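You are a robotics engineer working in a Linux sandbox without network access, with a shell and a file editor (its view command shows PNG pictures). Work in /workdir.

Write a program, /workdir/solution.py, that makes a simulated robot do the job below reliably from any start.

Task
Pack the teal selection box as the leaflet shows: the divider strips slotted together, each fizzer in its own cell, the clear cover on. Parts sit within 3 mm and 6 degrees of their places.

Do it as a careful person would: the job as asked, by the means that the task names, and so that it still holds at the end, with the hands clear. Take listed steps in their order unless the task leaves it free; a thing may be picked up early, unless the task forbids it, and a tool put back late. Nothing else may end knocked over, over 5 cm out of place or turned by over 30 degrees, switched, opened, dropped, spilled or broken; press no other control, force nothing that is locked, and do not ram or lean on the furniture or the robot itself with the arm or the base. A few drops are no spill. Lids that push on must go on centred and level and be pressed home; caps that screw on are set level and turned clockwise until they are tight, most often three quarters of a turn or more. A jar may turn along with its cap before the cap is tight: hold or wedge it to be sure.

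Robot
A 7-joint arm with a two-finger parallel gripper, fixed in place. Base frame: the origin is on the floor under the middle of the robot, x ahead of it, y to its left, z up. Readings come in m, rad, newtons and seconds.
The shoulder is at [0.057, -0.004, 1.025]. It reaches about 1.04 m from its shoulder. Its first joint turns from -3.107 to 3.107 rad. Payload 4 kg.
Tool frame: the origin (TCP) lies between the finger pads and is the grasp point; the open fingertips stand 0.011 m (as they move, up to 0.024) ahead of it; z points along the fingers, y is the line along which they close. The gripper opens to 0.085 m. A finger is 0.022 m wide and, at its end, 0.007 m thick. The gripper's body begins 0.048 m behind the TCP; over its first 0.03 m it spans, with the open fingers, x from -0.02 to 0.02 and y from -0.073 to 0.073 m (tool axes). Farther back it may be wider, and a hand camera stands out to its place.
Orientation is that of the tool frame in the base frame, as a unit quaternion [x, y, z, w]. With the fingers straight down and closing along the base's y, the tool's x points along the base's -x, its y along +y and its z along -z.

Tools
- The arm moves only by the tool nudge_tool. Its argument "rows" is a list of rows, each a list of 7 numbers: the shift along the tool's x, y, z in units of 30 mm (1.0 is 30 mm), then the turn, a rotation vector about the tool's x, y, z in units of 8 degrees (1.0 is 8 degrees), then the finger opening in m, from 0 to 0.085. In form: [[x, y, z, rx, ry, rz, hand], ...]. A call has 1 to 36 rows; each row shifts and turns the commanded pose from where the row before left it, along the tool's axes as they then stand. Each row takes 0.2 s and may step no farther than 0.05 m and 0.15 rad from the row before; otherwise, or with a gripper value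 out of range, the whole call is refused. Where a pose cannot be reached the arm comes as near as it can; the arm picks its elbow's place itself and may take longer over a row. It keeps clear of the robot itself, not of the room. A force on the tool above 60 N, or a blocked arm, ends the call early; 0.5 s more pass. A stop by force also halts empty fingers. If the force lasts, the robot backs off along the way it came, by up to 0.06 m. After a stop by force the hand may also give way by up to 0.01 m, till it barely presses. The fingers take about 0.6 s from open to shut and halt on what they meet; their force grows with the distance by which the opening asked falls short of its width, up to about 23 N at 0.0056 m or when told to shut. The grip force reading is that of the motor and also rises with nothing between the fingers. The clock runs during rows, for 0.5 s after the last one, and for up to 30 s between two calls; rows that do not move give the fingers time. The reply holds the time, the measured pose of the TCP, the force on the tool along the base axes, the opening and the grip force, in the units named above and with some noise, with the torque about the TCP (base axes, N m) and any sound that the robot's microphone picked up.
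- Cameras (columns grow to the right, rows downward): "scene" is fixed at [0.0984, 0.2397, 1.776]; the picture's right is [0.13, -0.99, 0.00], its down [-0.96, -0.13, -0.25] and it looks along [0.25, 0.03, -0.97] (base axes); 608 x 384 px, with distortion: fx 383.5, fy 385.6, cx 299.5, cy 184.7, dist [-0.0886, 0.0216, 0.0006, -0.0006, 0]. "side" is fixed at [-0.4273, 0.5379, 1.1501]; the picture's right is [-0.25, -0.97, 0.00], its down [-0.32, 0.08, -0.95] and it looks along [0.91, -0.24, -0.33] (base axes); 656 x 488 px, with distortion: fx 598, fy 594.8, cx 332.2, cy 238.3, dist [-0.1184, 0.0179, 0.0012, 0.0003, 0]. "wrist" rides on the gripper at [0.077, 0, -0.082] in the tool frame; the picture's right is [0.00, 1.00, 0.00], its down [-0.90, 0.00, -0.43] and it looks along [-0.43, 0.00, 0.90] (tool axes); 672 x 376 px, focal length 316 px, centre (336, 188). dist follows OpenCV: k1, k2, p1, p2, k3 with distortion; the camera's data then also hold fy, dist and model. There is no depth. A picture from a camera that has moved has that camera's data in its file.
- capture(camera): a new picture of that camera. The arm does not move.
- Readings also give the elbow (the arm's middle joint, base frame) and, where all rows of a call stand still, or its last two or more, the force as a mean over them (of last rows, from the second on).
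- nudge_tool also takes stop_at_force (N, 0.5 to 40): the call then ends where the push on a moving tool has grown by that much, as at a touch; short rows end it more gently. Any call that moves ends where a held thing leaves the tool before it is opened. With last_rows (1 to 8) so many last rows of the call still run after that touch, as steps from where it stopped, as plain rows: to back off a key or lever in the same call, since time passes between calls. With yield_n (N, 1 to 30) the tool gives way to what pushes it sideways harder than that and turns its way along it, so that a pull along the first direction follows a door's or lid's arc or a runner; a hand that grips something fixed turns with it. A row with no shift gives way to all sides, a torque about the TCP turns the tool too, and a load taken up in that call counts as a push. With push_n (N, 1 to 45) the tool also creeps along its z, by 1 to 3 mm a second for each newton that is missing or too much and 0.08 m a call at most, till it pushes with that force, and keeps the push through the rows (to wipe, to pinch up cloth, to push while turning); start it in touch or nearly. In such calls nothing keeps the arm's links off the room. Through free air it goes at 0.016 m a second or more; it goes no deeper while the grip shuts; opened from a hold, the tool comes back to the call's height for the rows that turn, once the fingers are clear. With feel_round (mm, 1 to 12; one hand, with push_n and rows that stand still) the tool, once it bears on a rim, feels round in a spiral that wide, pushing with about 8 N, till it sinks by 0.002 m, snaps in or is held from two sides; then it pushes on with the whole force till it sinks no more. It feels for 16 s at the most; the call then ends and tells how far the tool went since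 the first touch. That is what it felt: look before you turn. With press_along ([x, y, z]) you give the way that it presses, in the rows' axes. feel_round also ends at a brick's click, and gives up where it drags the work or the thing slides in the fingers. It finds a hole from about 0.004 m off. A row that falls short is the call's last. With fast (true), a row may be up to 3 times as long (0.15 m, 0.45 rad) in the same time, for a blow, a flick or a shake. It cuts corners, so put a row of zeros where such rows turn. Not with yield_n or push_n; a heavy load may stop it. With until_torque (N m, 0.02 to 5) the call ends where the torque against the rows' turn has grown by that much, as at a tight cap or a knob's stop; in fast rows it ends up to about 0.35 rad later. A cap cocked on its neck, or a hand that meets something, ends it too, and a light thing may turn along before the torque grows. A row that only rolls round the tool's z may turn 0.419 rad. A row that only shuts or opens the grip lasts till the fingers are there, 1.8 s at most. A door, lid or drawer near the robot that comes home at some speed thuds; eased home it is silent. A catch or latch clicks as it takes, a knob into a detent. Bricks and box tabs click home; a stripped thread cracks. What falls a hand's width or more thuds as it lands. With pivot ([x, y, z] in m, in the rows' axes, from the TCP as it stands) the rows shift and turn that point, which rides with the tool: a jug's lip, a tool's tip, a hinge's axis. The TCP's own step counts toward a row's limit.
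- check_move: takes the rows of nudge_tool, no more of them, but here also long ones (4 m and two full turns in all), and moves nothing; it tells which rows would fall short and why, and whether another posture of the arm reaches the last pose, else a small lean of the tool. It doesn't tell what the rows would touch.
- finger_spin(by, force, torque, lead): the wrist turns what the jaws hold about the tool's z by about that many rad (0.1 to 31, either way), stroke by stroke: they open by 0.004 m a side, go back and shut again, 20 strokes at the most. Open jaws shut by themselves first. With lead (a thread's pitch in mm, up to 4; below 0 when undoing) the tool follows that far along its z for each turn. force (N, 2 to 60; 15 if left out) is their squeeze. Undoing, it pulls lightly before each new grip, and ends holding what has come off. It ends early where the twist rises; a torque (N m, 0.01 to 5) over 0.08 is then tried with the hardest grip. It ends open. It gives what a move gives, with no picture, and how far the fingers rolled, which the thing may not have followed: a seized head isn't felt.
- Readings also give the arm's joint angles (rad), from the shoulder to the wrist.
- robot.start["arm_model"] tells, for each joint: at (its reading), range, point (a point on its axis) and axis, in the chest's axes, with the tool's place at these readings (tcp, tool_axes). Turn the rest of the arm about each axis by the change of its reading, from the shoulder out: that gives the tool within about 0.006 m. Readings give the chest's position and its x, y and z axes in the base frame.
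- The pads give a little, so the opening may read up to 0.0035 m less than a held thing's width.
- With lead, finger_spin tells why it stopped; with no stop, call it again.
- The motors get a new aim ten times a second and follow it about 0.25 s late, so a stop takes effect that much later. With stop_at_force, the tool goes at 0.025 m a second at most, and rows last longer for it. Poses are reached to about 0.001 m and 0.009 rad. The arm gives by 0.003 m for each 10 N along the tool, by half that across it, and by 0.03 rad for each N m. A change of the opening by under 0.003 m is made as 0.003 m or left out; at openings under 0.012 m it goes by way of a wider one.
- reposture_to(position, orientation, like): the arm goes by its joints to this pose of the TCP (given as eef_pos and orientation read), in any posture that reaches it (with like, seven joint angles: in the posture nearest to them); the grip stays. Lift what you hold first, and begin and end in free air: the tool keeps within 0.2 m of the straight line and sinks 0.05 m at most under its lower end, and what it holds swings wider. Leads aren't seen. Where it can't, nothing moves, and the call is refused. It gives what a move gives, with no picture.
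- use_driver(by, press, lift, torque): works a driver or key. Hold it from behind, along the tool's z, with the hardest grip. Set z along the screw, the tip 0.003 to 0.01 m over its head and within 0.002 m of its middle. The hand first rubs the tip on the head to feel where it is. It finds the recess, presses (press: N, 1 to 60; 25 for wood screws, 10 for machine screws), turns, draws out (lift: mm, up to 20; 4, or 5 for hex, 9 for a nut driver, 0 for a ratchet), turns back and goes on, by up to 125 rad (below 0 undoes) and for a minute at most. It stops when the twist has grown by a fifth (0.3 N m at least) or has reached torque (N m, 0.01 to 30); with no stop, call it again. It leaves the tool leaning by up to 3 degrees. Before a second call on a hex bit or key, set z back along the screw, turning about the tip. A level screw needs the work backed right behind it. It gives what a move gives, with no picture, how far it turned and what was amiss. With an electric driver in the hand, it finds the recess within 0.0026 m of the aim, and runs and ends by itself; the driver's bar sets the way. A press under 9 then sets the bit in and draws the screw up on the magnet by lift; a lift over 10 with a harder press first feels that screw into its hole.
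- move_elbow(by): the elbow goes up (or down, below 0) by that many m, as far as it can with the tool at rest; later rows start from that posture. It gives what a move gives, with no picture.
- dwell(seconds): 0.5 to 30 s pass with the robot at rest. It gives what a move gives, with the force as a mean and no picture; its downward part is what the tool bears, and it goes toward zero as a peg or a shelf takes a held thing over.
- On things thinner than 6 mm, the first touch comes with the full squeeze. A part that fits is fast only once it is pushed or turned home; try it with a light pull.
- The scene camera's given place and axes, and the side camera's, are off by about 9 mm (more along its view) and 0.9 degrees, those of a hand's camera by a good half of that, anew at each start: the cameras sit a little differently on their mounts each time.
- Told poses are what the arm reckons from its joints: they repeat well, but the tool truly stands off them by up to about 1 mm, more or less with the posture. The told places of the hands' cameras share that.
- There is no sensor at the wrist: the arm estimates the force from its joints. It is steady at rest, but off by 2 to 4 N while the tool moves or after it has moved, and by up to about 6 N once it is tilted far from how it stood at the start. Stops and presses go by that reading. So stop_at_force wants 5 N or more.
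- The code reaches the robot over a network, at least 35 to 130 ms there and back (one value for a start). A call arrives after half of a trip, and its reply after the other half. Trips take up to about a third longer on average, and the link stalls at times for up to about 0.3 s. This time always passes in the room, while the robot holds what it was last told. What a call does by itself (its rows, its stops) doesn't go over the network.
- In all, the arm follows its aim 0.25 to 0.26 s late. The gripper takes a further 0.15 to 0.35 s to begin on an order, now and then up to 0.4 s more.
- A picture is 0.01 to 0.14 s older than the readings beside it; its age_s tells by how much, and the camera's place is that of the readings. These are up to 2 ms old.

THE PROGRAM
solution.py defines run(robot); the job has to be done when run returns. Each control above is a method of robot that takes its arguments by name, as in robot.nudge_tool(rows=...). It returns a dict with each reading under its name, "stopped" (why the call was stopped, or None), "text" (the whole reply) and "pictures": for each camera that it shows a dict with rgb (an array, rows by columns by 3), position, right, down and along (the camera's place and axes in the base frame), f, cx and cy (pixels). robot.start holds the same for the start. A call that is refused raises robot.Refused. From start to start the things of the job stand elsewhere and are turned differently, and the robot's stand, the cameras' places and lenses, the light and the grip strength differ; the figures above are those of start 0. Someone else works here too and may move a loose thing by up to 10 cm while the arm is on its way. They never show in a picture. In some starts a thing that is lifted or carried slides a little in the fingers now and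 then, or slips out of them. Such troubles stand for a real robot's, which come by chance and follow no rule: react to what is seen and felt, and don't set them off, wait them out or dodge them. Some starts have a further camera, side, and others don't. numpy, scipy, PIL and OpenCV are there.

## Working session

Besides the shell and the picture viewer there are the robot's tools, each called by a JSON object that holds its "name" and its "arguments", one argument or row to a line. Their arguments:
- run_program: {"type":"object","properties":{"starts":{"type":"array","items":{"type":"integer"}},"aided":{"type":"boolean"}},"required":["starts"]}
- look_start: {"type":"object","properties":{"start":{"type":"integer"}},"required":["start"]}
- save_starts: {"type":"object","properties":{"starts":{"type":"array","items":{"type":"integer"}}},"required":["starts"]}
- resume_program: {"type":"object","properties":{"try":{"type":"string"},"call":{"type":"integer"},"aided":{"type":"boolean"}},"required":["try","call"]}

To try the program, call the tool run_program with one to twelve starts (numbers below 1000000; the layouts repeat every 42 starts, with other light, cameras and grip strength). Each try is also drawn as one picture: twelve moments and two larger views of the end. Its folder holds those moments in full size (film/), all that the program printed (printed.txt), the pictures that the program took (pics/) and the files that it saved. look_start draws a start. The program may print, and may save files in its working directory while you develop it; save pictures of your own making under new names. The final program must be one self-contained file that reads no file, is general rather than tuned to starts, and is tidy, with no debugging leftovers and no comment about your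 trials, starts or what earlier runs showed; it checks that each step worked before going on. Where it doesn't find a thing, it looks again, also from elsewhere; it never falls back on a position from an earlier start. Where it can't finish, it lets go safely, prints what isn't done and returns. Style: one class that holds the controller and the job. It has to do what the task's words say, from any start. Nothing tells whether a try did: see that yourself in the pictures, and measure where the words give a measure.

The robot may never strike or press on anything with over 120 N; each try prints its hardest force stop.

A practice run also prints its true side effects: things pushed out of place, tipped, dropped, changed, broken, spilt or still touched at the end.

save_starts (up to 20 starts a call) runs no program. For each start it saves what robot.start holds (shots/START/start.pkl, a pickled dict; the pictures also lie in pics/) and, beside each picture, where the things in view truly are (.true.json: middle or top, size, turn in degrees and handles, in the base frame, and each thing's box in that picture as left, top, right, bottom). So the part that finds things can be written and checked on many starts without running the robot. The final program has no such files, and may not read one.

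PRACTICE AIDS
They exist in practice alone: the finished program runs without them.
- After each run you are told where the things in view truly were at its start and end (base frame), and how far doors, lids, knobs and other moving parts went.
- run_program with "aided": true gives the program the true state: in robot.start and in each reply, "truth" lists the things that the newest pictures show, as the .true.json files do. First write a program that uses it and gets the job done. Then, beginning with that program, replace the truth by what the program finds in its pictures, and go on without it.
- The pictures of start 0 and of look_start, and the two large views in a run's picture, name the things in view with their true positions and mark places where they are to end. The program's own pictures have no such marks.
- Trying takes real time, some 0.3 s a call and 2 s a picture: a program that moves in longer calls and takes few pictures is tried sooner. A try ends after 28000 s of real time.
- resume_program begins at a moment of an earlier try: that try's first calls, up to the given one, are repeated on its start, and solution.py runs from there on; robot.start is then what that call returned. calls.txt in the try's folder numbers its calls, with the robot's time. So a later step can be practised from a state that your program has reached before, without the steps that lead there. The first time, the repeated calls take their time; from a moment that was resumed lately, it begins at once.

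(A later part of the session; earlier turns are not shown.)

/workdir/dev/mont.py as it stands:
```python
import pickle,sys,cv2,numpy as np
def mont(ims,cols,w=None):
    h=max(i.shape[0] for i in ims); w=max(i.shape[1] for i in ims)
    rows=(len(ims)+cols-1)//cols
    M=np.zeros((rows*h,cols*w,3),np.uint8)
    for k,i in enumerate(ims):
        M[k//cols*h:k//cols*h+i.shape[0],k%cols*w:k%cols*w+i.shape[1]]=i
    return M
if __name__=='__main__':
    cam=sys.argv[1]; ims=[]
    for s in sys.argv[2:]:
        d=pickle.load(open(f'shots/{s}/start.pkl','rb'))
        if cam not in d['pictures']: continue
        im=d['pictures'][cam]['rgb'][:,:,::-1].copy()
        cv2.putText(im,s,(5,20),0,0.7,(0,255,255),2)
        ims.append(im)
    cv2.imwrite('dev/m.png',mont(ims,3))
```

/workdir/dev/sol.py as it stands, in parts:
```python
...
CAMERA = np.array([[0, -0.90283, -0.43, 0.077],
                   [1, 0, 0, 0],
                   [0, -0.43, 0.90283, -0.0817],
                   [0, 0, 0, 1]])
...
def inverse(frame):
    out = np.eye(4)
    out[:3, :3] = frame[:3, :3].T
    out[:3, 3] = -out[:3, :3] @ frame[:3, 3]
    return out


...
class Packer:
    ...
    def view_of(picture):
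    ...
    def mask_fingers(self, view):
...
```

View /workdir/dev/m.png

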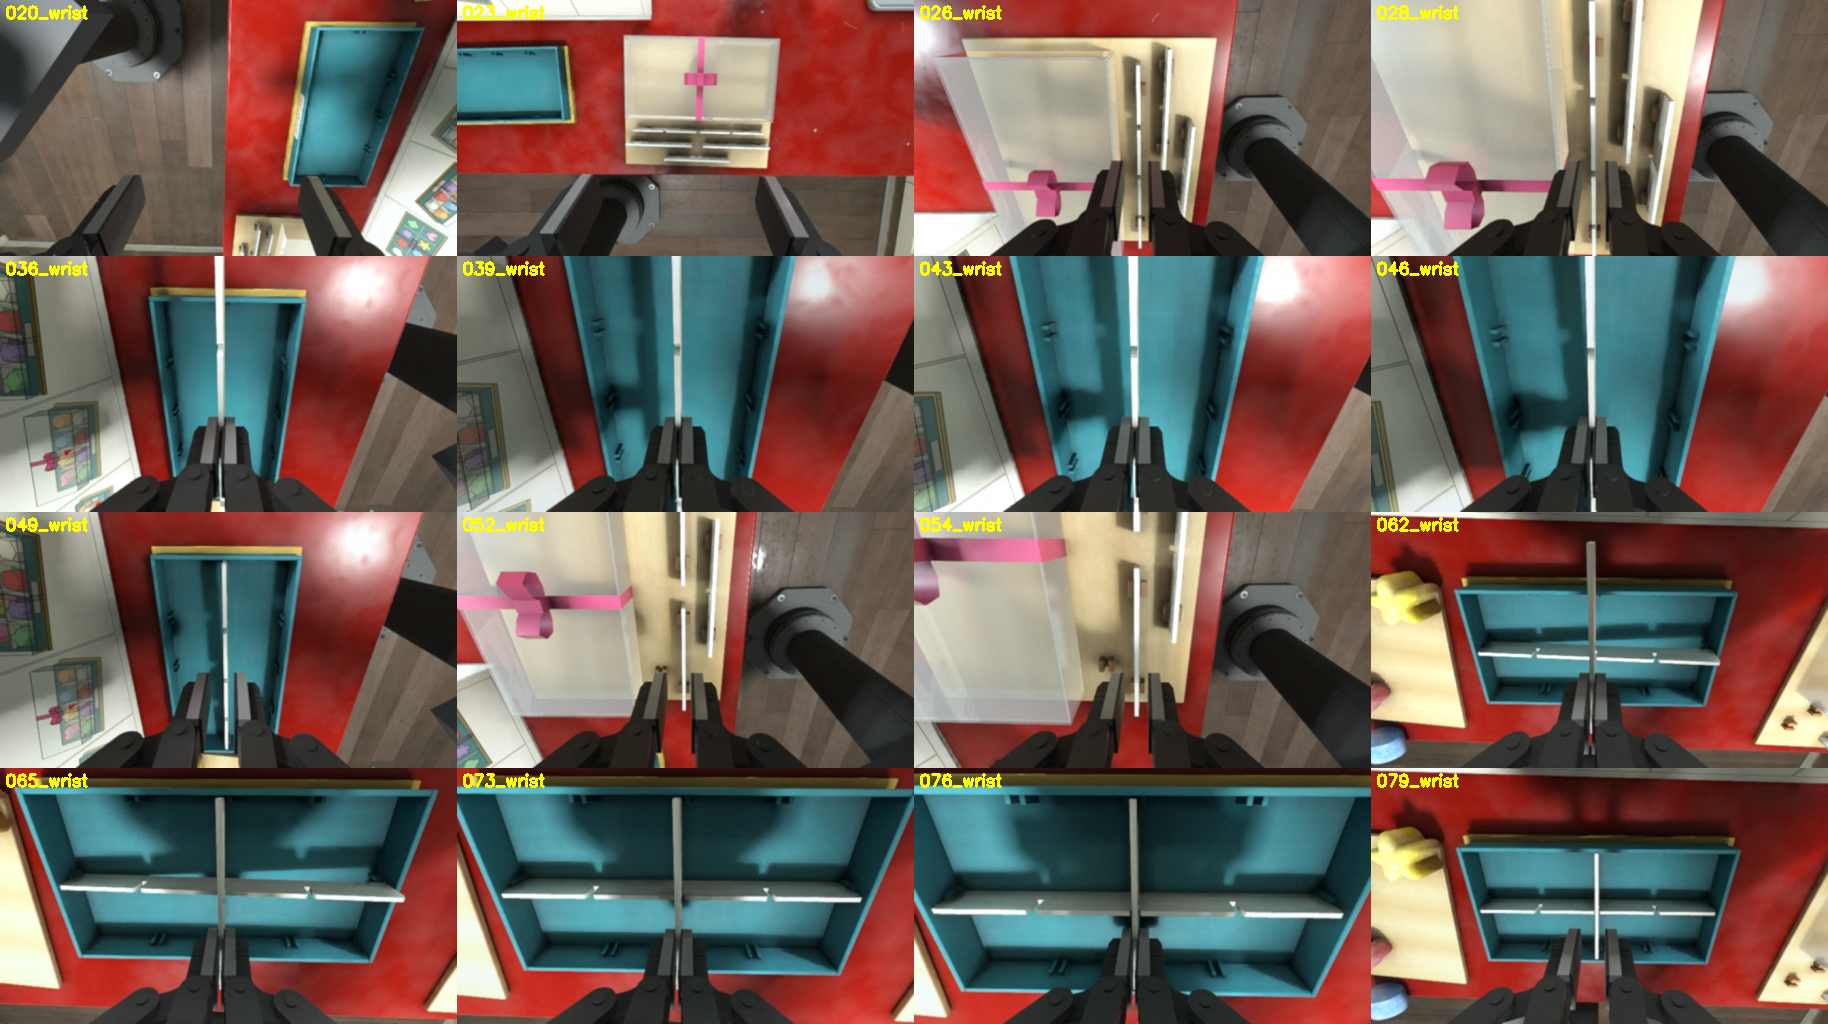

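```bash
cd /workdir; cat > dev/rp.py <<'E'
import sys,pickle,glob,json,time; sys.path.insert(0,'/workdir/dev')
import sol
from sol import *
from mont import mont
from types import SimpleNamespace as NS
np.set_printoptions(precision=3,suppress=True,linewidth=200)
F=sol._fmt
def load(run):
    """a Packer with the run's mount, and the run's views (index = picture count in the notes)"""
    d=glob.glob('/workdir/runs/%s_*'%run)[0]; L=pickle.load(open(d+'/log.pkl','rb'))
    fs=[f for f in sorted(glob.glob(d+'/pics/*.png')) if '/000_' not in f]
    p=Packer(NS(start=L['start'])); p.mount=L['mount']; V=[None]; rd=L['start']
    for name,kw,out in L['log']:
        if 'eef_pos' in out: rd=out
        for c,pic in out['pictures'].items():
            pic=dict(pic); pic['rgb']=cv2.imread(fs[len(V)-1])[:,:,::-1]
            v=p.view_of(pic); v.truth=out.get('truth'); v.reading=rd; v.file=fs[len(V)-1]
            if c=='wrist':
                v.tool=v.told@inverse(CAMERA); v.opening=rd['grip_width']; p.mask_fingers(v)
            V.append(v)
    p.L=L
    return p,V
def show(v,crop=None,sc=1,pts=(),gain=1):
    im=cv2.resize((v.rgb[:,:,::-1]*gain).clip(0,255).astype(np.uint8),None,fx=sc,fy=sc,interpolation=cv2.INTER_CUBIC)
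    for P,col in pts:
        for x in np.reshape(P,(-1,2)):
            if np.all(np.abs(x)<5000): cv2.circle(im,tuple(int(k) for k in np.round(((x+.5)*sc-.5)*8)),8,col,-1,cv2.LINE_AA,3)
    if crop is not None:
        c=[int(k*sc) for k in crop]; im=np.pad(im,((400,400),(400,400),(0,0)))[c[1]+400:c[3]+400,c[0]+400:c[2]+400]
    return np.ascontiguousarray(im)
def save(ims,cols): cv2.imwrite('/workdir/dev/m.png',mont(ims,cols))
E
python3 - <<'E'
import sys; sys.path.insert(0,'/workdir/dev')
from rp import *
p,V=load('010')
save([show(V[i],(296,0,352,376),4,gain=1.3) for i in (13,14,15,20,21,22,35,36)],8)
for i,r in ((15,60),(15,200),(22,70),(22,150),(36,100)):
    print(i,r); print(V[i].rgb[r-5:r+5,310:336].mean(0).T.round().astype(int))
E
```

```text
15 60
[[ 75  77  79  80  84 103 164 233 252 254 254 254 255 255 254 253 251 233 208 166 118  90  83  82  82  82]
 [145 146 148 147 147 154 197 249 255 255 254 254 255 255 254 255 255 245 227 197 163 148 148 150 150 150]
 [154 156 156 156 154 161 202 253 255 255 254 254 255 255 254 254 253 238 220 194 165 154 156 159 159 159]]
15 200
[[ 57  59  60  62  63  64  64  68  89 147 214 248 252 253 254 254 254 247 220 186 141 100  82  78  77  77]
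 [128 132 134 136 137 138 136 133 140 179 230 254 255 254 255 255 255 254 236 213 186 164 161 163 163 163]
 [137 141 144 145 147 147 146 142 145 179 225 248 250 250 251 251 253 249 230 210 188 171 170 173 174 174]]
22 70
[[ 13  13  12  12  13  22  56 105 140 148 146 144 142 140 139 137 131 114  98  80  49  22  14  13  12  13]
 [ 35  35  34  33  32  37  66 112 145 154 151 149 147 145 144 142 135 117 101  85  58  36  32  34  34  34]
 [ 38  38  37  36  33  36  61 103 135 142 140 137 135 134 132 130 124 107  92  78  55  36  33  35  35  36]]
22 150
[[ 20  19  19  19  19  20  21  35  77 117 134 136 134 134 133 133 132 133 132 121  81  37  21  20  19  19]
 [ 45  44  43  43  43  43  42  51  87 124 141 142 140 140 140 139 139 140 139 128  92  53  42  44  44  44]
 [ 46  45  45  45  45  45  42  49  81 115 129 130 128 129 128 127 126 127 127 118  85  50  42  44  44  44]]
36 100
[[ 15  16  16  15  16  19  41  94 138 151 147 143 142 140 138 137 133 126 114  87  49  22  16  14  14  15]
 [ 38  38  37  35  35  35  51 100 143 156 152 149 147 145 144 142 137 128 115  90  58  38  36  37  36  37]
 [ 39  40  39  38  36  35  49  94 133 144 140 136 134 133 131 129 124 116 105  83  54  38  37  39  39  39]]
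```

View /workdir/dev/m.png

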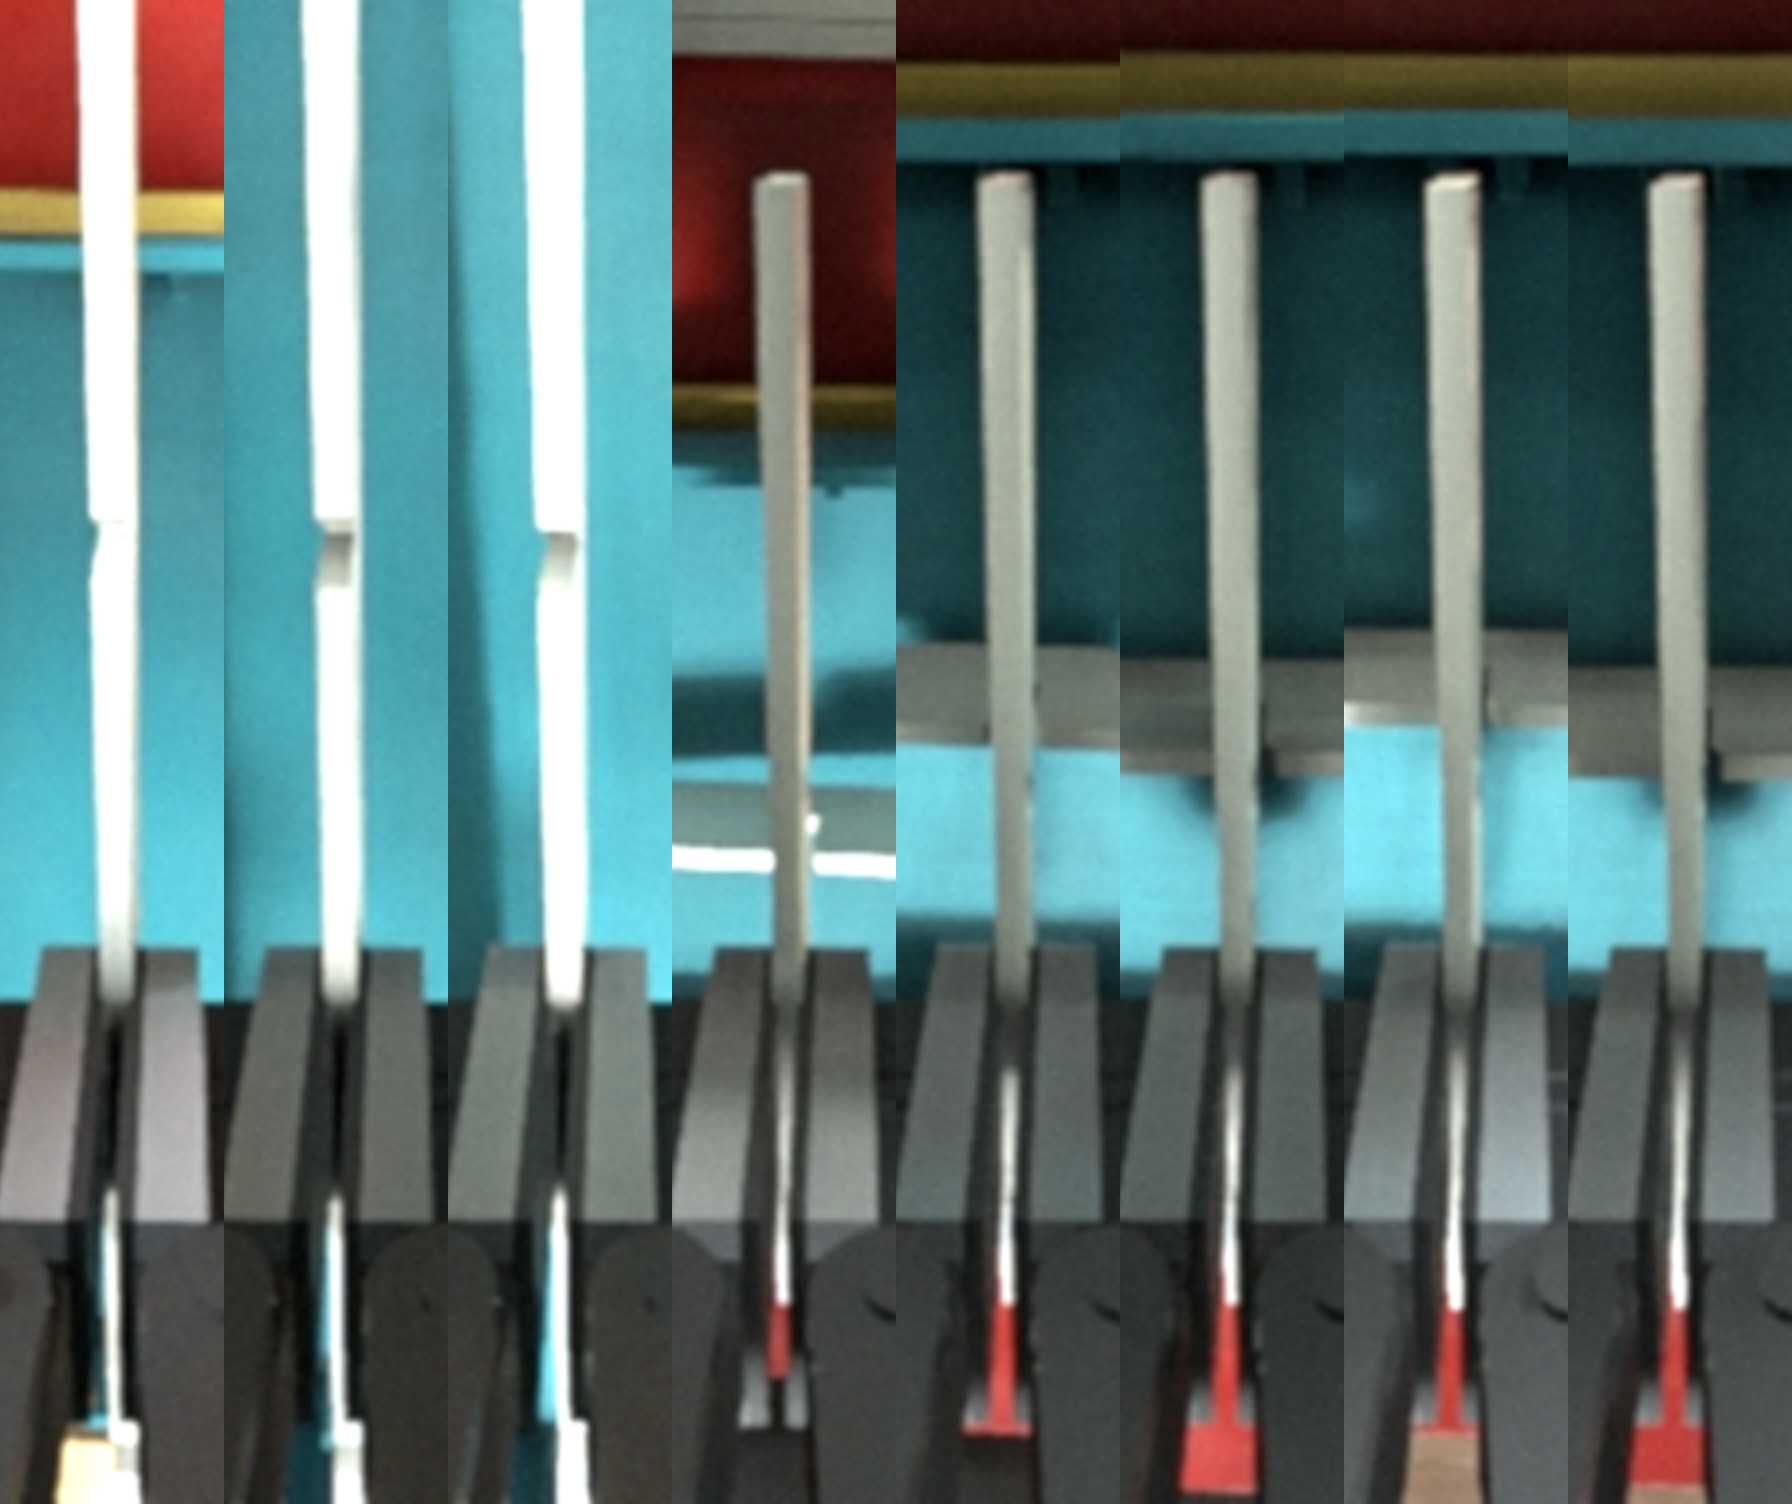

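```bash
cd /workdir; ls; ls src dev runs; wc -l src/*; cat src/a_head.py src/b_arm.py
```

```text
dev
pics
runs
shots
solution.py
src
start0
dev:
base.py
build.sh
fitbox.py
hooks.py
m.png
mont.py
mp.py
q0.npy
rp.py
sol.py
t1.py
t2.py
t3.py
t4.py
truth.py
vis.py

runs:
002_start1
005_start0
006_start0
007_start0
008_start0
009_start0
010_start0

src:
a_head.py
b_arm.py
c_cam.py
d_box.py
e_strip.py
z_run.py
  137 src/a_head.py
  125 src/b_arm.py
  138 src/c_cam.py
  131 src/d_box.py
  105 src/e_strip.py
    8 src/z_run.py
  644 total
"""Pack the selection box: slot the dividers in, fill the cells, put the cover on.

Everything is found with the hand camera, whose mount is first calibrated on the box.
Poses are 4x4 matrices in the base frame, lengths are in metres.
"""
from types import SimpleNamespace

import cv2
import numpy as np
from scipy.optimize import least_squares
from scipy.spatial.transform import Rotation

MM = 0.001
DEG = np.pi / 180
UP = np.array([0.0, 0.0, 1.0])

# The work place. Heights are above the table top.
TABLE = 0.74
BOARD = 0.0075
SURVEY = 0.42
WIDE = 0.085

# The hand camera's nominal place and axes (right, down, along) in the tool frame.
CAMERA = np.array([[0, -0.90283, -0.43, 0.077],
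                   [1, 0, 0, 0],
                   [0, -0.43, 0.90283, -0.0817],
                   [0, 0, 0, 1]])

# The box: origin on the table under its middle, label on the -y wall.
TRAY = np.array([0.107, 0.056])
RIM, PLINTH, FLOOR, RIBS = 0.028, 0.008, 0.006, 0.019
PITCH = 0.052

# The strips: origin in the middle of the top edge. RACK is how they stand on their board.
LONG, SHORT, STRIP_HEIGHT, STRIP_THICK = 0.206, 0.104, 0.022, 0.003
RACK = [(LONG, 0, 0), (SHORT, -0.061, -0.023), (SHORT, 0.061, -0.023), (SHORT, 0, -0.046)]

# The leaflet: origin in the middle of its lower edge, leaning back along +y.
LEAFLET_WIDTH, LEAFLET_SLOPE = 0.42, 54 * DEG


def pose(x=0.0, y=0.0, z=0.0, yaw=0.0):
    c, s = np.cos(yaw), np.sin(yaw)
    return np.array([[c, -s, 0, x], [s, c, 0, y], [0, 0, 1, z], [0, 0, 0, 1]], float)


def turn(rotvec):
    out = np.eye(4)
    out[:3, :3] = cv2.Rodrigues(np.array(rotvec, float))[0]
    return out


def rotvec(frame):
    return Rotation.from_matrix(frame[:3, :3]).as_rotvec()


def inverse(frame):
    out = np.eye(4)
    out[:3, :3] = frame[:3, :3].T
    out[:3, 3] = -out[:3, :3] @ frame[:3, 3]
    return out


def apply(frame, points):
    return np.asarray(points, float) @ frame[:3, :3].T + frame[:3, 3]


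def shifted(frame, by):
    out = frame.copy()
    out[:3, 3] += by
    return out


def nudged(frame, step):
    """The frame shifted by step[:3] and turned about its origin by step[3:], in base axes."""
    out = turn(step[3:]) @ frame
    out[:3, 3] = frame[:3, 3] + step[:3]
    return out


def wrap(angle, period=2 * np.pi):
    return (angle + period / 2) % period - period / 2


def yaw_of(frame):
    return np.arctan2(frame[1, 0], frame[0, 0])


def tilt_of(frame):
    return np.arccos(np.clip(frame[2, 2], -1, 1))


def hand_pose(point, heading, lean=0.0):
    """Fingers down at a point, the camera looking along the heading."""
    return pose(*point, heading) @ np.diag([-1.0, 1, -1, 1]) @ turn([0, lean, 0])


def heading_of(tool):
    ahead = np.cross(tool[:3, 1], UP) - tool[:3, 0]
    return np.arctan2(ahead[1], ahead[0])


def finger_reach(opening):
    """How far the fingertips stand ahead of the TCP."""
    return np.sqrt(0.057 ** 2 - (opening / 2 - 0.005) ** 2) - 0.0325


def grid(*axes):
    return np.stack(np.meshgrid(*axes, indexing="ij"), -1).reshape(-1, len(axes))


def ramp(value, low, high):
    return np.clip((value - low) / (high - low), 0, 1)


def sample(image, pixels):
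    pixels = pixels.astype(np.float32)
    return cv2.remap(image, pixels[..., 0], pixels[..., 1], cv2.INTER_LINEAR)


def segments(lines):
    """Points, tangents and outward directions along (start, end, outward, count) lines."""
    parts = [(np.linspace(a, b, n), np.tile(np.subtract(b, a), (n, 1)), np.tile(out, (n, 1)))
             for a, b, out, n in lines]
    return [np.vstack(column).astype(float) for column in zip(*parts)]


# Each cue gives, for colours, a signal that falls across the thing's outline, and how much
# a colour looks like the thing.
def teal_cue(rgb):
    r, g, b = np.moveaxis(rgb, -1, 0)
    return 0.22 * (g + b) - r, ramp((np.minimum(g, b) - r) / (r + g + b + 12), 0.02, 0.09)


def white_cue(rgb):
    low, high = rgb.min(-1), rgb.max(-1)
    return low, ramp((high - low) / (high + 8), 0.32, 0.18) * ramp(low, 35, 60)


class Packer:
    def __init__(self, robot):
        self.robot = robot
        self.reading = robot.start
        self.opening = WIDE
        self.mount = np.zeros(6)
        self.bias = np.zeros(3)
        self.heading = None
        self.box = self.leaflet = self.cover = None
        self.strips = []
        self.fizzers = {}
        self.done = []

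    # ------------------------------------------------------------------ the arm

    @property
    def tool(self):
        out = np.eye(4)
        out[:3, :3] = Rotation.from_quat(self.reading["orientation"]).as_matrix()
        out[:3, 3] = self.reading["eef_pos"] + self.bias
        return out

    def turn_to(self, goal):
        """The turn about the vertical that takes the hand to a pose within the wrist's range."""
        tool = self.tool
        swing = np.arctan2(goal[1, 3], goal[0, 3]) - np.arctan2(tool[1, 3], tool[0, 3])
        wound = wrap(heading_of(tool) - np.arctan2(tool[1, 3], tool[0, 3]) + np.pi)
        roll = self.reading["joint angles"][6]
        wound = roll + wrap(wound - roll)
        short = wrap(heading_of(goal) - heading_of(tool))
        end = wound + short - swing
        if abs(end) > 205 * DEG and abs(short) > 30 * DEG:
            return short - 2 * np.pi * np.sign(end)
        return short

    def rows(self, start, goal, step, spin=None):
        spin = wrap(heading_of(goal) - heading_of(start)) if spin is None else spin
        rest = rotvec(inverse(pose(yaw=spin) @ start) @ goal)
        shift = goal[:3, 3] - start[:3, 3]
        count = int(max(np.linalg.norm(shift) / step, (abs(spin) + np.linalg.norm(rest)) / 0.145)) + 1
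        rows, last = [], start
        for part in np.arange(1, count + 1) / count:
            now = pose(yaw=spin * part) @ start @ turn(rest * part)
            now[:3, 3] = start[:3, 3] + shift * part
            delta = inverse(last) @ now
            rows.append([*(delta[:3, 3] / 0.03), *(rotvec(delta) / (8 * DEG)), self.opening])
            last = now
        return rows

    def send(self, rows, **options):
        for first in range(0, len(rows), 36):
            batch = np.array(rows[first:first + 36], float).tolist()
            self.reading = self.robot.nudge_tool(rows=batch, **options)
            if self.reading["stopped"]:
                return False
        return True

    def move(self, *goals, step=0.04, rest=0, **options):
        """Straight lines through the goals; false if the arm was stopped on the way."""
        rows, start = [], self.tool
        for goal in goals:
            rows += self.rows(start, goal, step)
            start = goal
        return self.send(rows + [[0] * 6 + [self.opening]] * rest, **options)

    def travel(self, goal, height=0.0, step=0.04):
        """Up to a safe height, across with the turn that the wrist allows, and down."""
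        start, spin = self.tool, self.turn_to(goal)
        top = max(TABLE + height, min(start[2, 3], goal[2, 3]))
        while True:
            high = shifted(start, UP * max(top - start[2, 3], 0))
            over = shifted(goal, UP * max(top - goal[2, 3], 0))
            way = [pose(*(high[:3, 3] + (over[:3, 3] - high[:3, 3]) * part), heading_of(high) + spin * part)
                   for part in np.linspace(0, 1, 13)[1:-1]]
            hand = self.hand_points(self.opening)
            if top > TABLE + 0.3 or all(self.leaflet_gap(apply(hand_pose(w[:3, 3], yaw_of(w)), hand)) > 0.008
                                        for w in way):
                break
            top += 0.02
        rows = self.rows(start, high, step) if top > start[2, 3] + MM else []
        rows += self.rows(high, over, step, spin)
        rows += self.rows(over, goal, step) if top > goal[2, 3] + MM else []
        return self.send(rows + [[0] * 6 + [self.opening]])

    def grip(self, opening):
        self.opening = float(np.clip(opening, 0, WIDE))
        self.send([[0] * 6 + [self.opening]] * 2)
        return self.reading["grip_width"]

    def miss(self, goal, lever):
        """How far from a goal the tool stands sideways, at its worst within a lever's length."""
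        error = inverse(goal) @ self.tool
        return np.hypot(error[0, 3], abs(error[1, 3]) + abs(error[1, 0]) * lever)

    def settle(self, goal, lever, within):
        """Comes down on a pose until it is met closely: short steps would only stick."""
        for _ in range(6):
            self.move(goal @ pose(z=-0.008), goal, step=0.005)
            if self.reading["stopped"] or self.miss(goal, lever) < within:
                break
        return not self.reading["stopped"]

    @staticmethod
    def hand_points(opening):
        tip, half = finger_reach(opening), opening / 2
        side = np.vstack([grid([-0.011, 0, 0.011], [half, half + 0.007], tip - np.array([0, 0.012, 0.024, 0.036])),
                          grid([-0.013, 0.013], [half + 0.022], [tip - 0.042]),
                          grid([-0.02, 0.02], [0.02, 0.06 + 0.3 * half], [-0.048, -0.078]),
                          grid([-0.058, 0.06, 0.1], [0.02], [-0.075, -0.11]),
                          grid([0.09], [0.045], [-0.14]),
                          grid([-0.035, 0.035], [0.035], [-0.09, -0.14, -0.2, -0.26, -0.32])])
        return np.vstack([side, side * [1, -1, 1]])

    def leaflet_gap(self, points):
        if self.leaflet is None:
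            return np.inf
        sheet = self.leaflet @ turn([LEAFLET_SLOPE, 0, 0]) @ pose(y=0.165, z=-0.02)
        return self.block_gap(points, sheet, (LEAFLET_WIDTH / 2, 0.165, 0.02))

    @staticmethod
    def block_gap(points, frame, half):
        beyond = np.abs(apply(inverse(frame), points)) - half
        return (np.linalg.norm(np.maximum(beyond, 0), axis=1) + np.minimum(beyond.max(1), 0)).min()
```

```bash
cd /workdir; cat src/c_cam.py src/d_box.py
```

```text
    # ------------------------------------------------------------------ the cameras

    def look(self, camera="wrist"):
        picture = self.robot.capture(camera=camera)["pictures"][camera]
        view = self.view_of(picture)
        if camera == "wrist":
            view.tool = view.told @ inverse(CAMERA)
            view.opening = self.reading["grip_width"]
            self.bias = view.tool[:3, 3] - self.reading["eef_pos"]
            self.mask_fingers(view)
        return view

    @staticmethod
    def view_of(picture):
        told = np.eye(4)
        u, _, v = np.linalg.svd(np.array([picture["right"], picture["down"], picture["along"]]).T)
        told[:3, :3], told[:3, 3] = u @ v, picture["position"]
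        rgb = np.asarray(picture["rgb"], np.float32)
        return SimpleNamespace(rgb=rgb, told=told, tool=None, free=np.ones(rgb.shape[:2], np.float32),
                               focal=np.array([picture["f"], picture.get("fy", picture["f"])]),
                               centre=np.array([picture["cx"], picture["cy"]]) - 0.5,
                               dist=picture.get("dist"))

    def eye(self, view, mount=None):
        if view.tool is None:
            return view.told
        return view.tool @ nudged(CAMERA, self.mount if mount is None else mount)

    def project(self, view, points, mount=None):
        seen = apply(inverse(self.eye(view, mount)), points)
        flat = seen[..., :2] / np.maximum(seen[..., 2:], MM)
        if view.dist is not None:
            square = np.minimum((flat ** 2).sum(-1, keepdims=True), 1.5)
            flat = flat * (1 + view.dist[0] * square + view.dist[1] * square ** 2)
        return flat * view.focal + view.centre

    def blank(self, view, points, margin, free=None):
        hull = cv2.convexHull(np.clip(self.project(view, points), -4000, 4000).astype(np.int32))
        free = view.free if free is None else free
        cv2.fillConvexPoly(free, hull, 0)
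        cv2.polylines(free, [hull], True, 0, 2 * margin)

    def mask_fingers(self, view):
        tip, half = finger_reach(view.opening), view.opening / 2
        margin = 3 if self.mount.any() else 18
        for side in (1, -1):
            pad = grid([-0.011, 0.011], [half, half + 0.008], [tip, tip - 0.04])
            link = grid([-0.016, 0.016], [half, half + 0.035], [tip - 0.038, -0.05])
            for part in (pad, link):
                self.blank(view, apply(view.tool, part * [1, side, 1]), margin)
        cv2.rectangle(view.free, (0, 0), view.free.shape[::-1], 0, 6)

    def aim(self, point, distance, heading, lean=0.0):
        """The tool pose from which a point is seen from this far, raised if the leaflet is in the way."""
        tool = hand_pose((0, 0, 0), heading, lean)
        tool = shifted(tool, point - apply(tool @ CAMERA, (0, -0.08 * distance, distance)))
        while self.leaflet_gap(apply(tool, self.hand_points(self.opening))) < 0.012:
            tool = shifted(tool, UP * 0.01)
        return tool

    def plan_view(self, view, middle, half, height, cell):
        """The picture laid on a level plane: colours, where they are known, and each cell's place."""
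        steps = np.arange(-half, half, cell)
        places = grid(middle[0] + steps, middle[1] + steps, [TABLE + height]).reshape(len(steps), -1, 3)
        pixels = self.project(view, places)
        return sample(view.rgb, pixels), sample(view.free, pixels), places

    @staticmethod
    def match(scores, places, patches, yaws):
        """Best score and pose of a pattern of (x, y, half length, half width, weight) patches."""
        cell = places[1, 0, 0] - places[0, 0, 0]
        size = int(max(np.hypot(abs(x) + a, abs(y) + b) for x, y, a, b, _ in patches) / cell) + 2
        steps = np.arange(-size, size + 1) * cell
        best = (-np.inf, None)
        for yaw in yaws:
            local = grid(steps, steps) @ pose(yaw=yaw)[:2, :2]
            kernel = 0
            for x, y, a, b, weight in patches:
                inside = ramp(np.abs(local - (x, y)) - (a, b), cell / 2, -cell / 2).prod(1)
                kernel = kernel + weight * inside / inside.sum()
            response = cv2.filter2D(scores.astype(np.float32), -1, kernel.reshape(len(steps), -1),
                                    borderType=cv2.BORDER_CONSTANT)
            peak = np.unravel_index(response.argmax(), response.shape)
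            if response[peak] > best[0]:
                best = (response[peak], pose(*places[peak], yaw))
        return best

    def edges(self, view, frame, outline, cue, reach):
        """Seeks a thing's outline across each of its points: points, pixels, normals, found, in view."""
        points, tangents, outward = outline
        at = self.project(view, apply(frame, points))
        along = self.project(view, apply(frame, points + 1e-3 * tangents)) - at
        along /= np.linalg.norm(along, axis=1, keepdims=True) + 1e-12
        normal = along[:, ::-1] * (1, -1)
        away = self.project(view, apply(frame, points + 1e-4 * outward)) - at
        normal *= np.where((normal * away).sum(1, keepdims=True) < 0, -1, 1)
        steps = np.arange(-reach - 3, reach + 3.1, 0.5)
        line = at[:, None] + steps[:, None] * normal[:, None]
        signal, like = cue(sum(sample(view.rgb, line + side * along[:, None]) for side in (-1.5, 0, 1.5)) / 3)
        fall = signal[:, :-2] - signal[:, 2:]
        like = np.maximum(like[:, :-12], like[:, 3:-9])
        score = np.sqrt(np.maximum(fall[:, 5:-5], 0)) * like * sample(view.free, line[:, 6:-6])
        each = np.arange(len(points))[:, None]
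        peak = (score * (1 - 0.4 * (steps[6:-6] / reach) ** 2)).argmax(1)[:, None]
        near = peak + 5 + np.arange(-3, 4)
        weight = np.maximum(fall[each, near] - 0.5 * fall[each, peak + 5], 0) + 1e-9
        offset = (weight * steps[near + 1]).sum(1) / weight.sum(1)
        found = score[each, peak][:, 0] > 1.8
        return points, at + offset[:, None] * normal, normal, found, sample(view.free, at[:, None])[:, 0] > 0.5

    def fit(self, views, start, seek, freedom, reaches, axes=None):
        """Fits a pose to the edges that seek finds; freedom is the doubt along and about the axes.

        Gives the pose and the share of the outline in view that lies on an edge."""
        frame, total = start, np.zeros(6)
        basis = np.kron(np.eye(2), (start if axes is None else axes)[:3, :3]) * np.maximum(freedom, 1e-9)
        for reach in reaches:
            found = [(view, *seek(view, frame, reach)) for view in views]
            scale = max(reach / 4, 0.6)
            for _ in range(3):
                matrix, vector, agree = np.eye(6), -total, []
                for view, points, pixels, normals, weight, visible in found:
                    eye, points = self.eye(view), apply(frame, points)
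                    seen = apply(inverse(eye), points)
                    flat = seen[:, :2] / np.maximum(seen[:, 2:], MM)
                    error = ((flat * view.focal + view.centre - pixels) * normals).sum(1)
                    slope = np.c_[normals, -(normals * flat).sum(1)] @ eye[:3, :3].T
                    slope *= view.focal[0] / np.maximum(seen[:, 2:], MM)
                    slope = np.c_[slope, np.cross(points - frame[:3, 3], slope)] @ basis
                    agree.append((weight * ramp(np.abs(error), 1.8, 0.8))[visible])
                    weight = weight * visible / (scale ** 2 + error ** 2 + error ** 4 / (3 * scale) ** 2)
                    matrix = matrix + slope.T @ (slope * weight[:, None])
                    vector = vector - slope.T @ (weight * error)
                total = total + np.linalg.solve(matrix, vector)
                frame = nudged(start, basis @ total)
        agree = np.concatenate(agree)
        return frame, agree.sum() / max(len(agree), 20)

    # ------------------------------------------------------------------ the box and the leaflet

    def seek_box(self, view, frame, reach):
        eye = apply(inverse(frame), self.eye(view)[:3, 3])
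        lines = []
        for axis, side in ((0, 1), (0, -1), (1, 1), (1, -1)):
            out, span = np.eye(3)[axis] * side, np.eye(3)[1 - axis] * (TRAY[1 - axis] - 0.004)
            middle = out * TRAY[axis] + UP * (PLINTH if eye @ out > TRAY[axis] else RIM)
            lines.append((middle - span, middle + span, out, 24 * (1 + axis)))
        return self.edges(view, frame, segments(lines), teal_cue, reach)

    def spot_box(self, view, middle, half):
        rgb, free, places = self.plan_view(view, middle, half, RIM, 0.004)
        a, b = TRAY
        patches = [(0, s * (b - 0.006), a, 0.005, 0.3) for s in (1, -1)]
        patches += [(s * (a - 0.006), 0, 0.005, b, 0.2) for s in (1, -1)]
        patches += [(0, s * (b + 0.016), a, 0.005, -0.5) for s in (1, -1)]
        patches += [(s * (a + 0.016), 0, 0.005, b, -0.5) for s in (1, -1)]
        score, frame = self.match(teal_cue(rgb)[1] * free, places, patches, np.arange(0, 180, 4) * DEG)
        return score, shifted(frame, -UP * RIM)

    def fit_box(self, view, start, doubt=0.01):
        reaches = (14, 8, 4, 3) if doubt > 0.003 else (5, 3, 3)
        return self.fit([view], start, self.seek_box, (doubt, doubt, 0, 0, 0, 8 * doubt), reaches)

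    def survey(self, point):
        """A picture from high over a point."""
        heading = np.arctan2(point[1], point[0]) - np.pi if self.leaflet is None else yaw_of(self.leaflet) - np.pi / 2
        tool = hand_pose((point[0], point[1], TABLE + SURVEY), heading, 0.25)
        self.travel(shifted(tool, -0.02 * tool[:3, 0]), SURVEY - 0.1)
        return self.look()

    def find_box(self):
        """Seeks the box where it was last, or where the fixed camera sees teal, then all round."""
        if self.box is None:
            hint = self.spot_box(self.look("scene"), (0.3, 0.3), 0.7)[1][:3, 3]
        else:
            hint = self.box[:3, 3]
        bearing = np.arctan2(hint[1], hint[0])
        others = [0.6 * np.array([np.cos(bearing + a), np.sin(bearing + a)]) for a in (0, 0.6, -0.6, 1.2, -1.2)]
        for point in [hint[:2] * min(1, 0.72 / np.linalg.norm(hint[:2]))] + others:
            view = self.survey(point)
            score, frame = self.spot_box(view, point, 0.5)
            if score > 0.45:
                frame, share = self.fit_box(view, frame)
                if share > 0.4:
                    if self.box is not None and np.cos(yaw_of(frame) - yaw_of(self.box)) < 0:
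                        frame = frame @ pose(yaw=np.pi)
                    self.box = frame
                    return view
        raise RuntimeError("the box was not found")

    def find_leaflet(self, view):
        rgb, free, places = self.plan_view(view, self.box[:2, 3], 0.4, 0, 0.004)
        half = LEAFLET_WIDTH / 2
        patches = [(0, 0.012, half - 0.004, 0.01, 1), (0, -0.008, half, 0.005, -1)]
        patches += [(s * (half + 0.016), 0.006, 0.008, 0.006, -0.2) for s in (1, -1)]
        facing = np.arctan2(self.box[1, 3], self.box[0, 3]) - np.pi / 2
        score, frame = self.match(white_cue(rgb)[1] * free, places, patches, facing + np.arange(-45, 46) * DEG)
        if score > 0.4:
            self.leaflet = frame
        return score > 0.4

    def calibrate(self):
        """Finds how the camera sits on its mount, from views of the box with the hand turned."""
        facing = yaw_of(self.leaflet) - np.pi / 2
        views, frames = [], []
        for spin, distance, lean in ((0, 0.32, 0), (0, 0.19, 0), (-80, 0.23, 0), (-80, 0.21, 0.35),
                                     (80, 0.21, 0.35), (80, 0.23, 0)):
            self.travel(self.aim(self.box[:3, 3] + UP * RIM, distance, facing + spin * DEG, lean), 0.12)
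            views.append(self.look())
            frames.append(self.fit([views[-1]], self.box, self.seek_box, (0.01, 0.01, 0.005, 0, 0, 0.05), (20, 10, 5))[0])
        box = self.box
        for reach in (5, 4, 3, 3):
            found = [self.seek_box(view, frame, reach) for view, frame in zip(views, frames)]

            def errors(q):
                frame = pose(q[6], q[7], TABLE, q[8])
                return np.concatenate([((self.project(view, apply(frame, points), q[:6]) - pixels) * normals).sum(1)[ok & seen]
                                       for view, (points, pixels, normals, ok, seen) in zip(views, found)])

            start = np.r_[self.mount, box[:2, 3], yaw_of(box)]
            q = least_squares(errors, least_squares(errors, start, x_scale=0.01, loss="soft_l1").x,
                              x_scale=0.01, loss="cauchy", f_scale=0.5).x
            self.mount, box = q[:6], pose(q[6], q[7], TABLE, q[8])
            frames = [box] * len(views)
        shares = [self.fit([view], box, self.seek_box, np.zeros(6), (3,))[1] for view in views]
        self.note("calibration", self.mount[:3] / MM, self.mount[3:] / DEG, shares, np.median(np.abs(errors(q))), box)
        if min(shares) < 0.55:
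            self.mount = np.zeros(6)
            return False
        self.box = box
        return True

    def read_label(self):
        """Turns the box's frame so that the label is on its -y wall."""
        nearer = 0 if self.box[:2, 1] @ self.box[:2, 3] > 0 else np.pi
        for flip in (nearer, nearer + np.pi):
            frame = self.box @ pose(yaw=flip)
            options = [shifted(self.aim(frame[:3, 3], 0.3, yaw_of(frame) + a), -0.15 * frame[:3, 1]) for a in (0, np.pi)]
            tool = min(options, key=lambda t: abs(self.turn_to(t)))
            while self.leaflet_gap(apply(tool, self.hand_points(WIDE))) < 0.012:
                tool = shifted(tool, UP * 0.01)
            self.travel(tool, 0.12)
            view = self.look()
            frame, share = self.fit_box(view, frame)
            label = grid(np.linspace(-0.025, 0.025, 20), [-TRAY[1]], np.linspace(0.015, 0.022, 4))
            teal = teal_cue(sample(view.rgb, self.project(view, apply(frame, label))[None]))[1].mean()
            self.note("label", share, teal)
            if share > 0.5 and teal < 0.5:
                self.box = frame
                return True
        return False

    def watch_box(self, view, doubt=0.01):
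        """Updates the box's pose from a picture; false if it isn't where it was."""
        frame, share = self.fit_box(view, self.box, doubt)
        self.note("box", share, inverse(self.box) @ frame)
        if share > 0.45:
            self.box = frame
        return share > 0.45

    def take_stock(self):
        for _ in range(3):
            view = self.find_box()
            if not self.find_leaflet(view) and not self.find_leaflet(self.survey(self.box[:2, 3] * 1.1)):
                continue
            if self.calibrate() and self.read_label():
                return
        raise RuntimeError("the box and the leaflet could not be measured")
```

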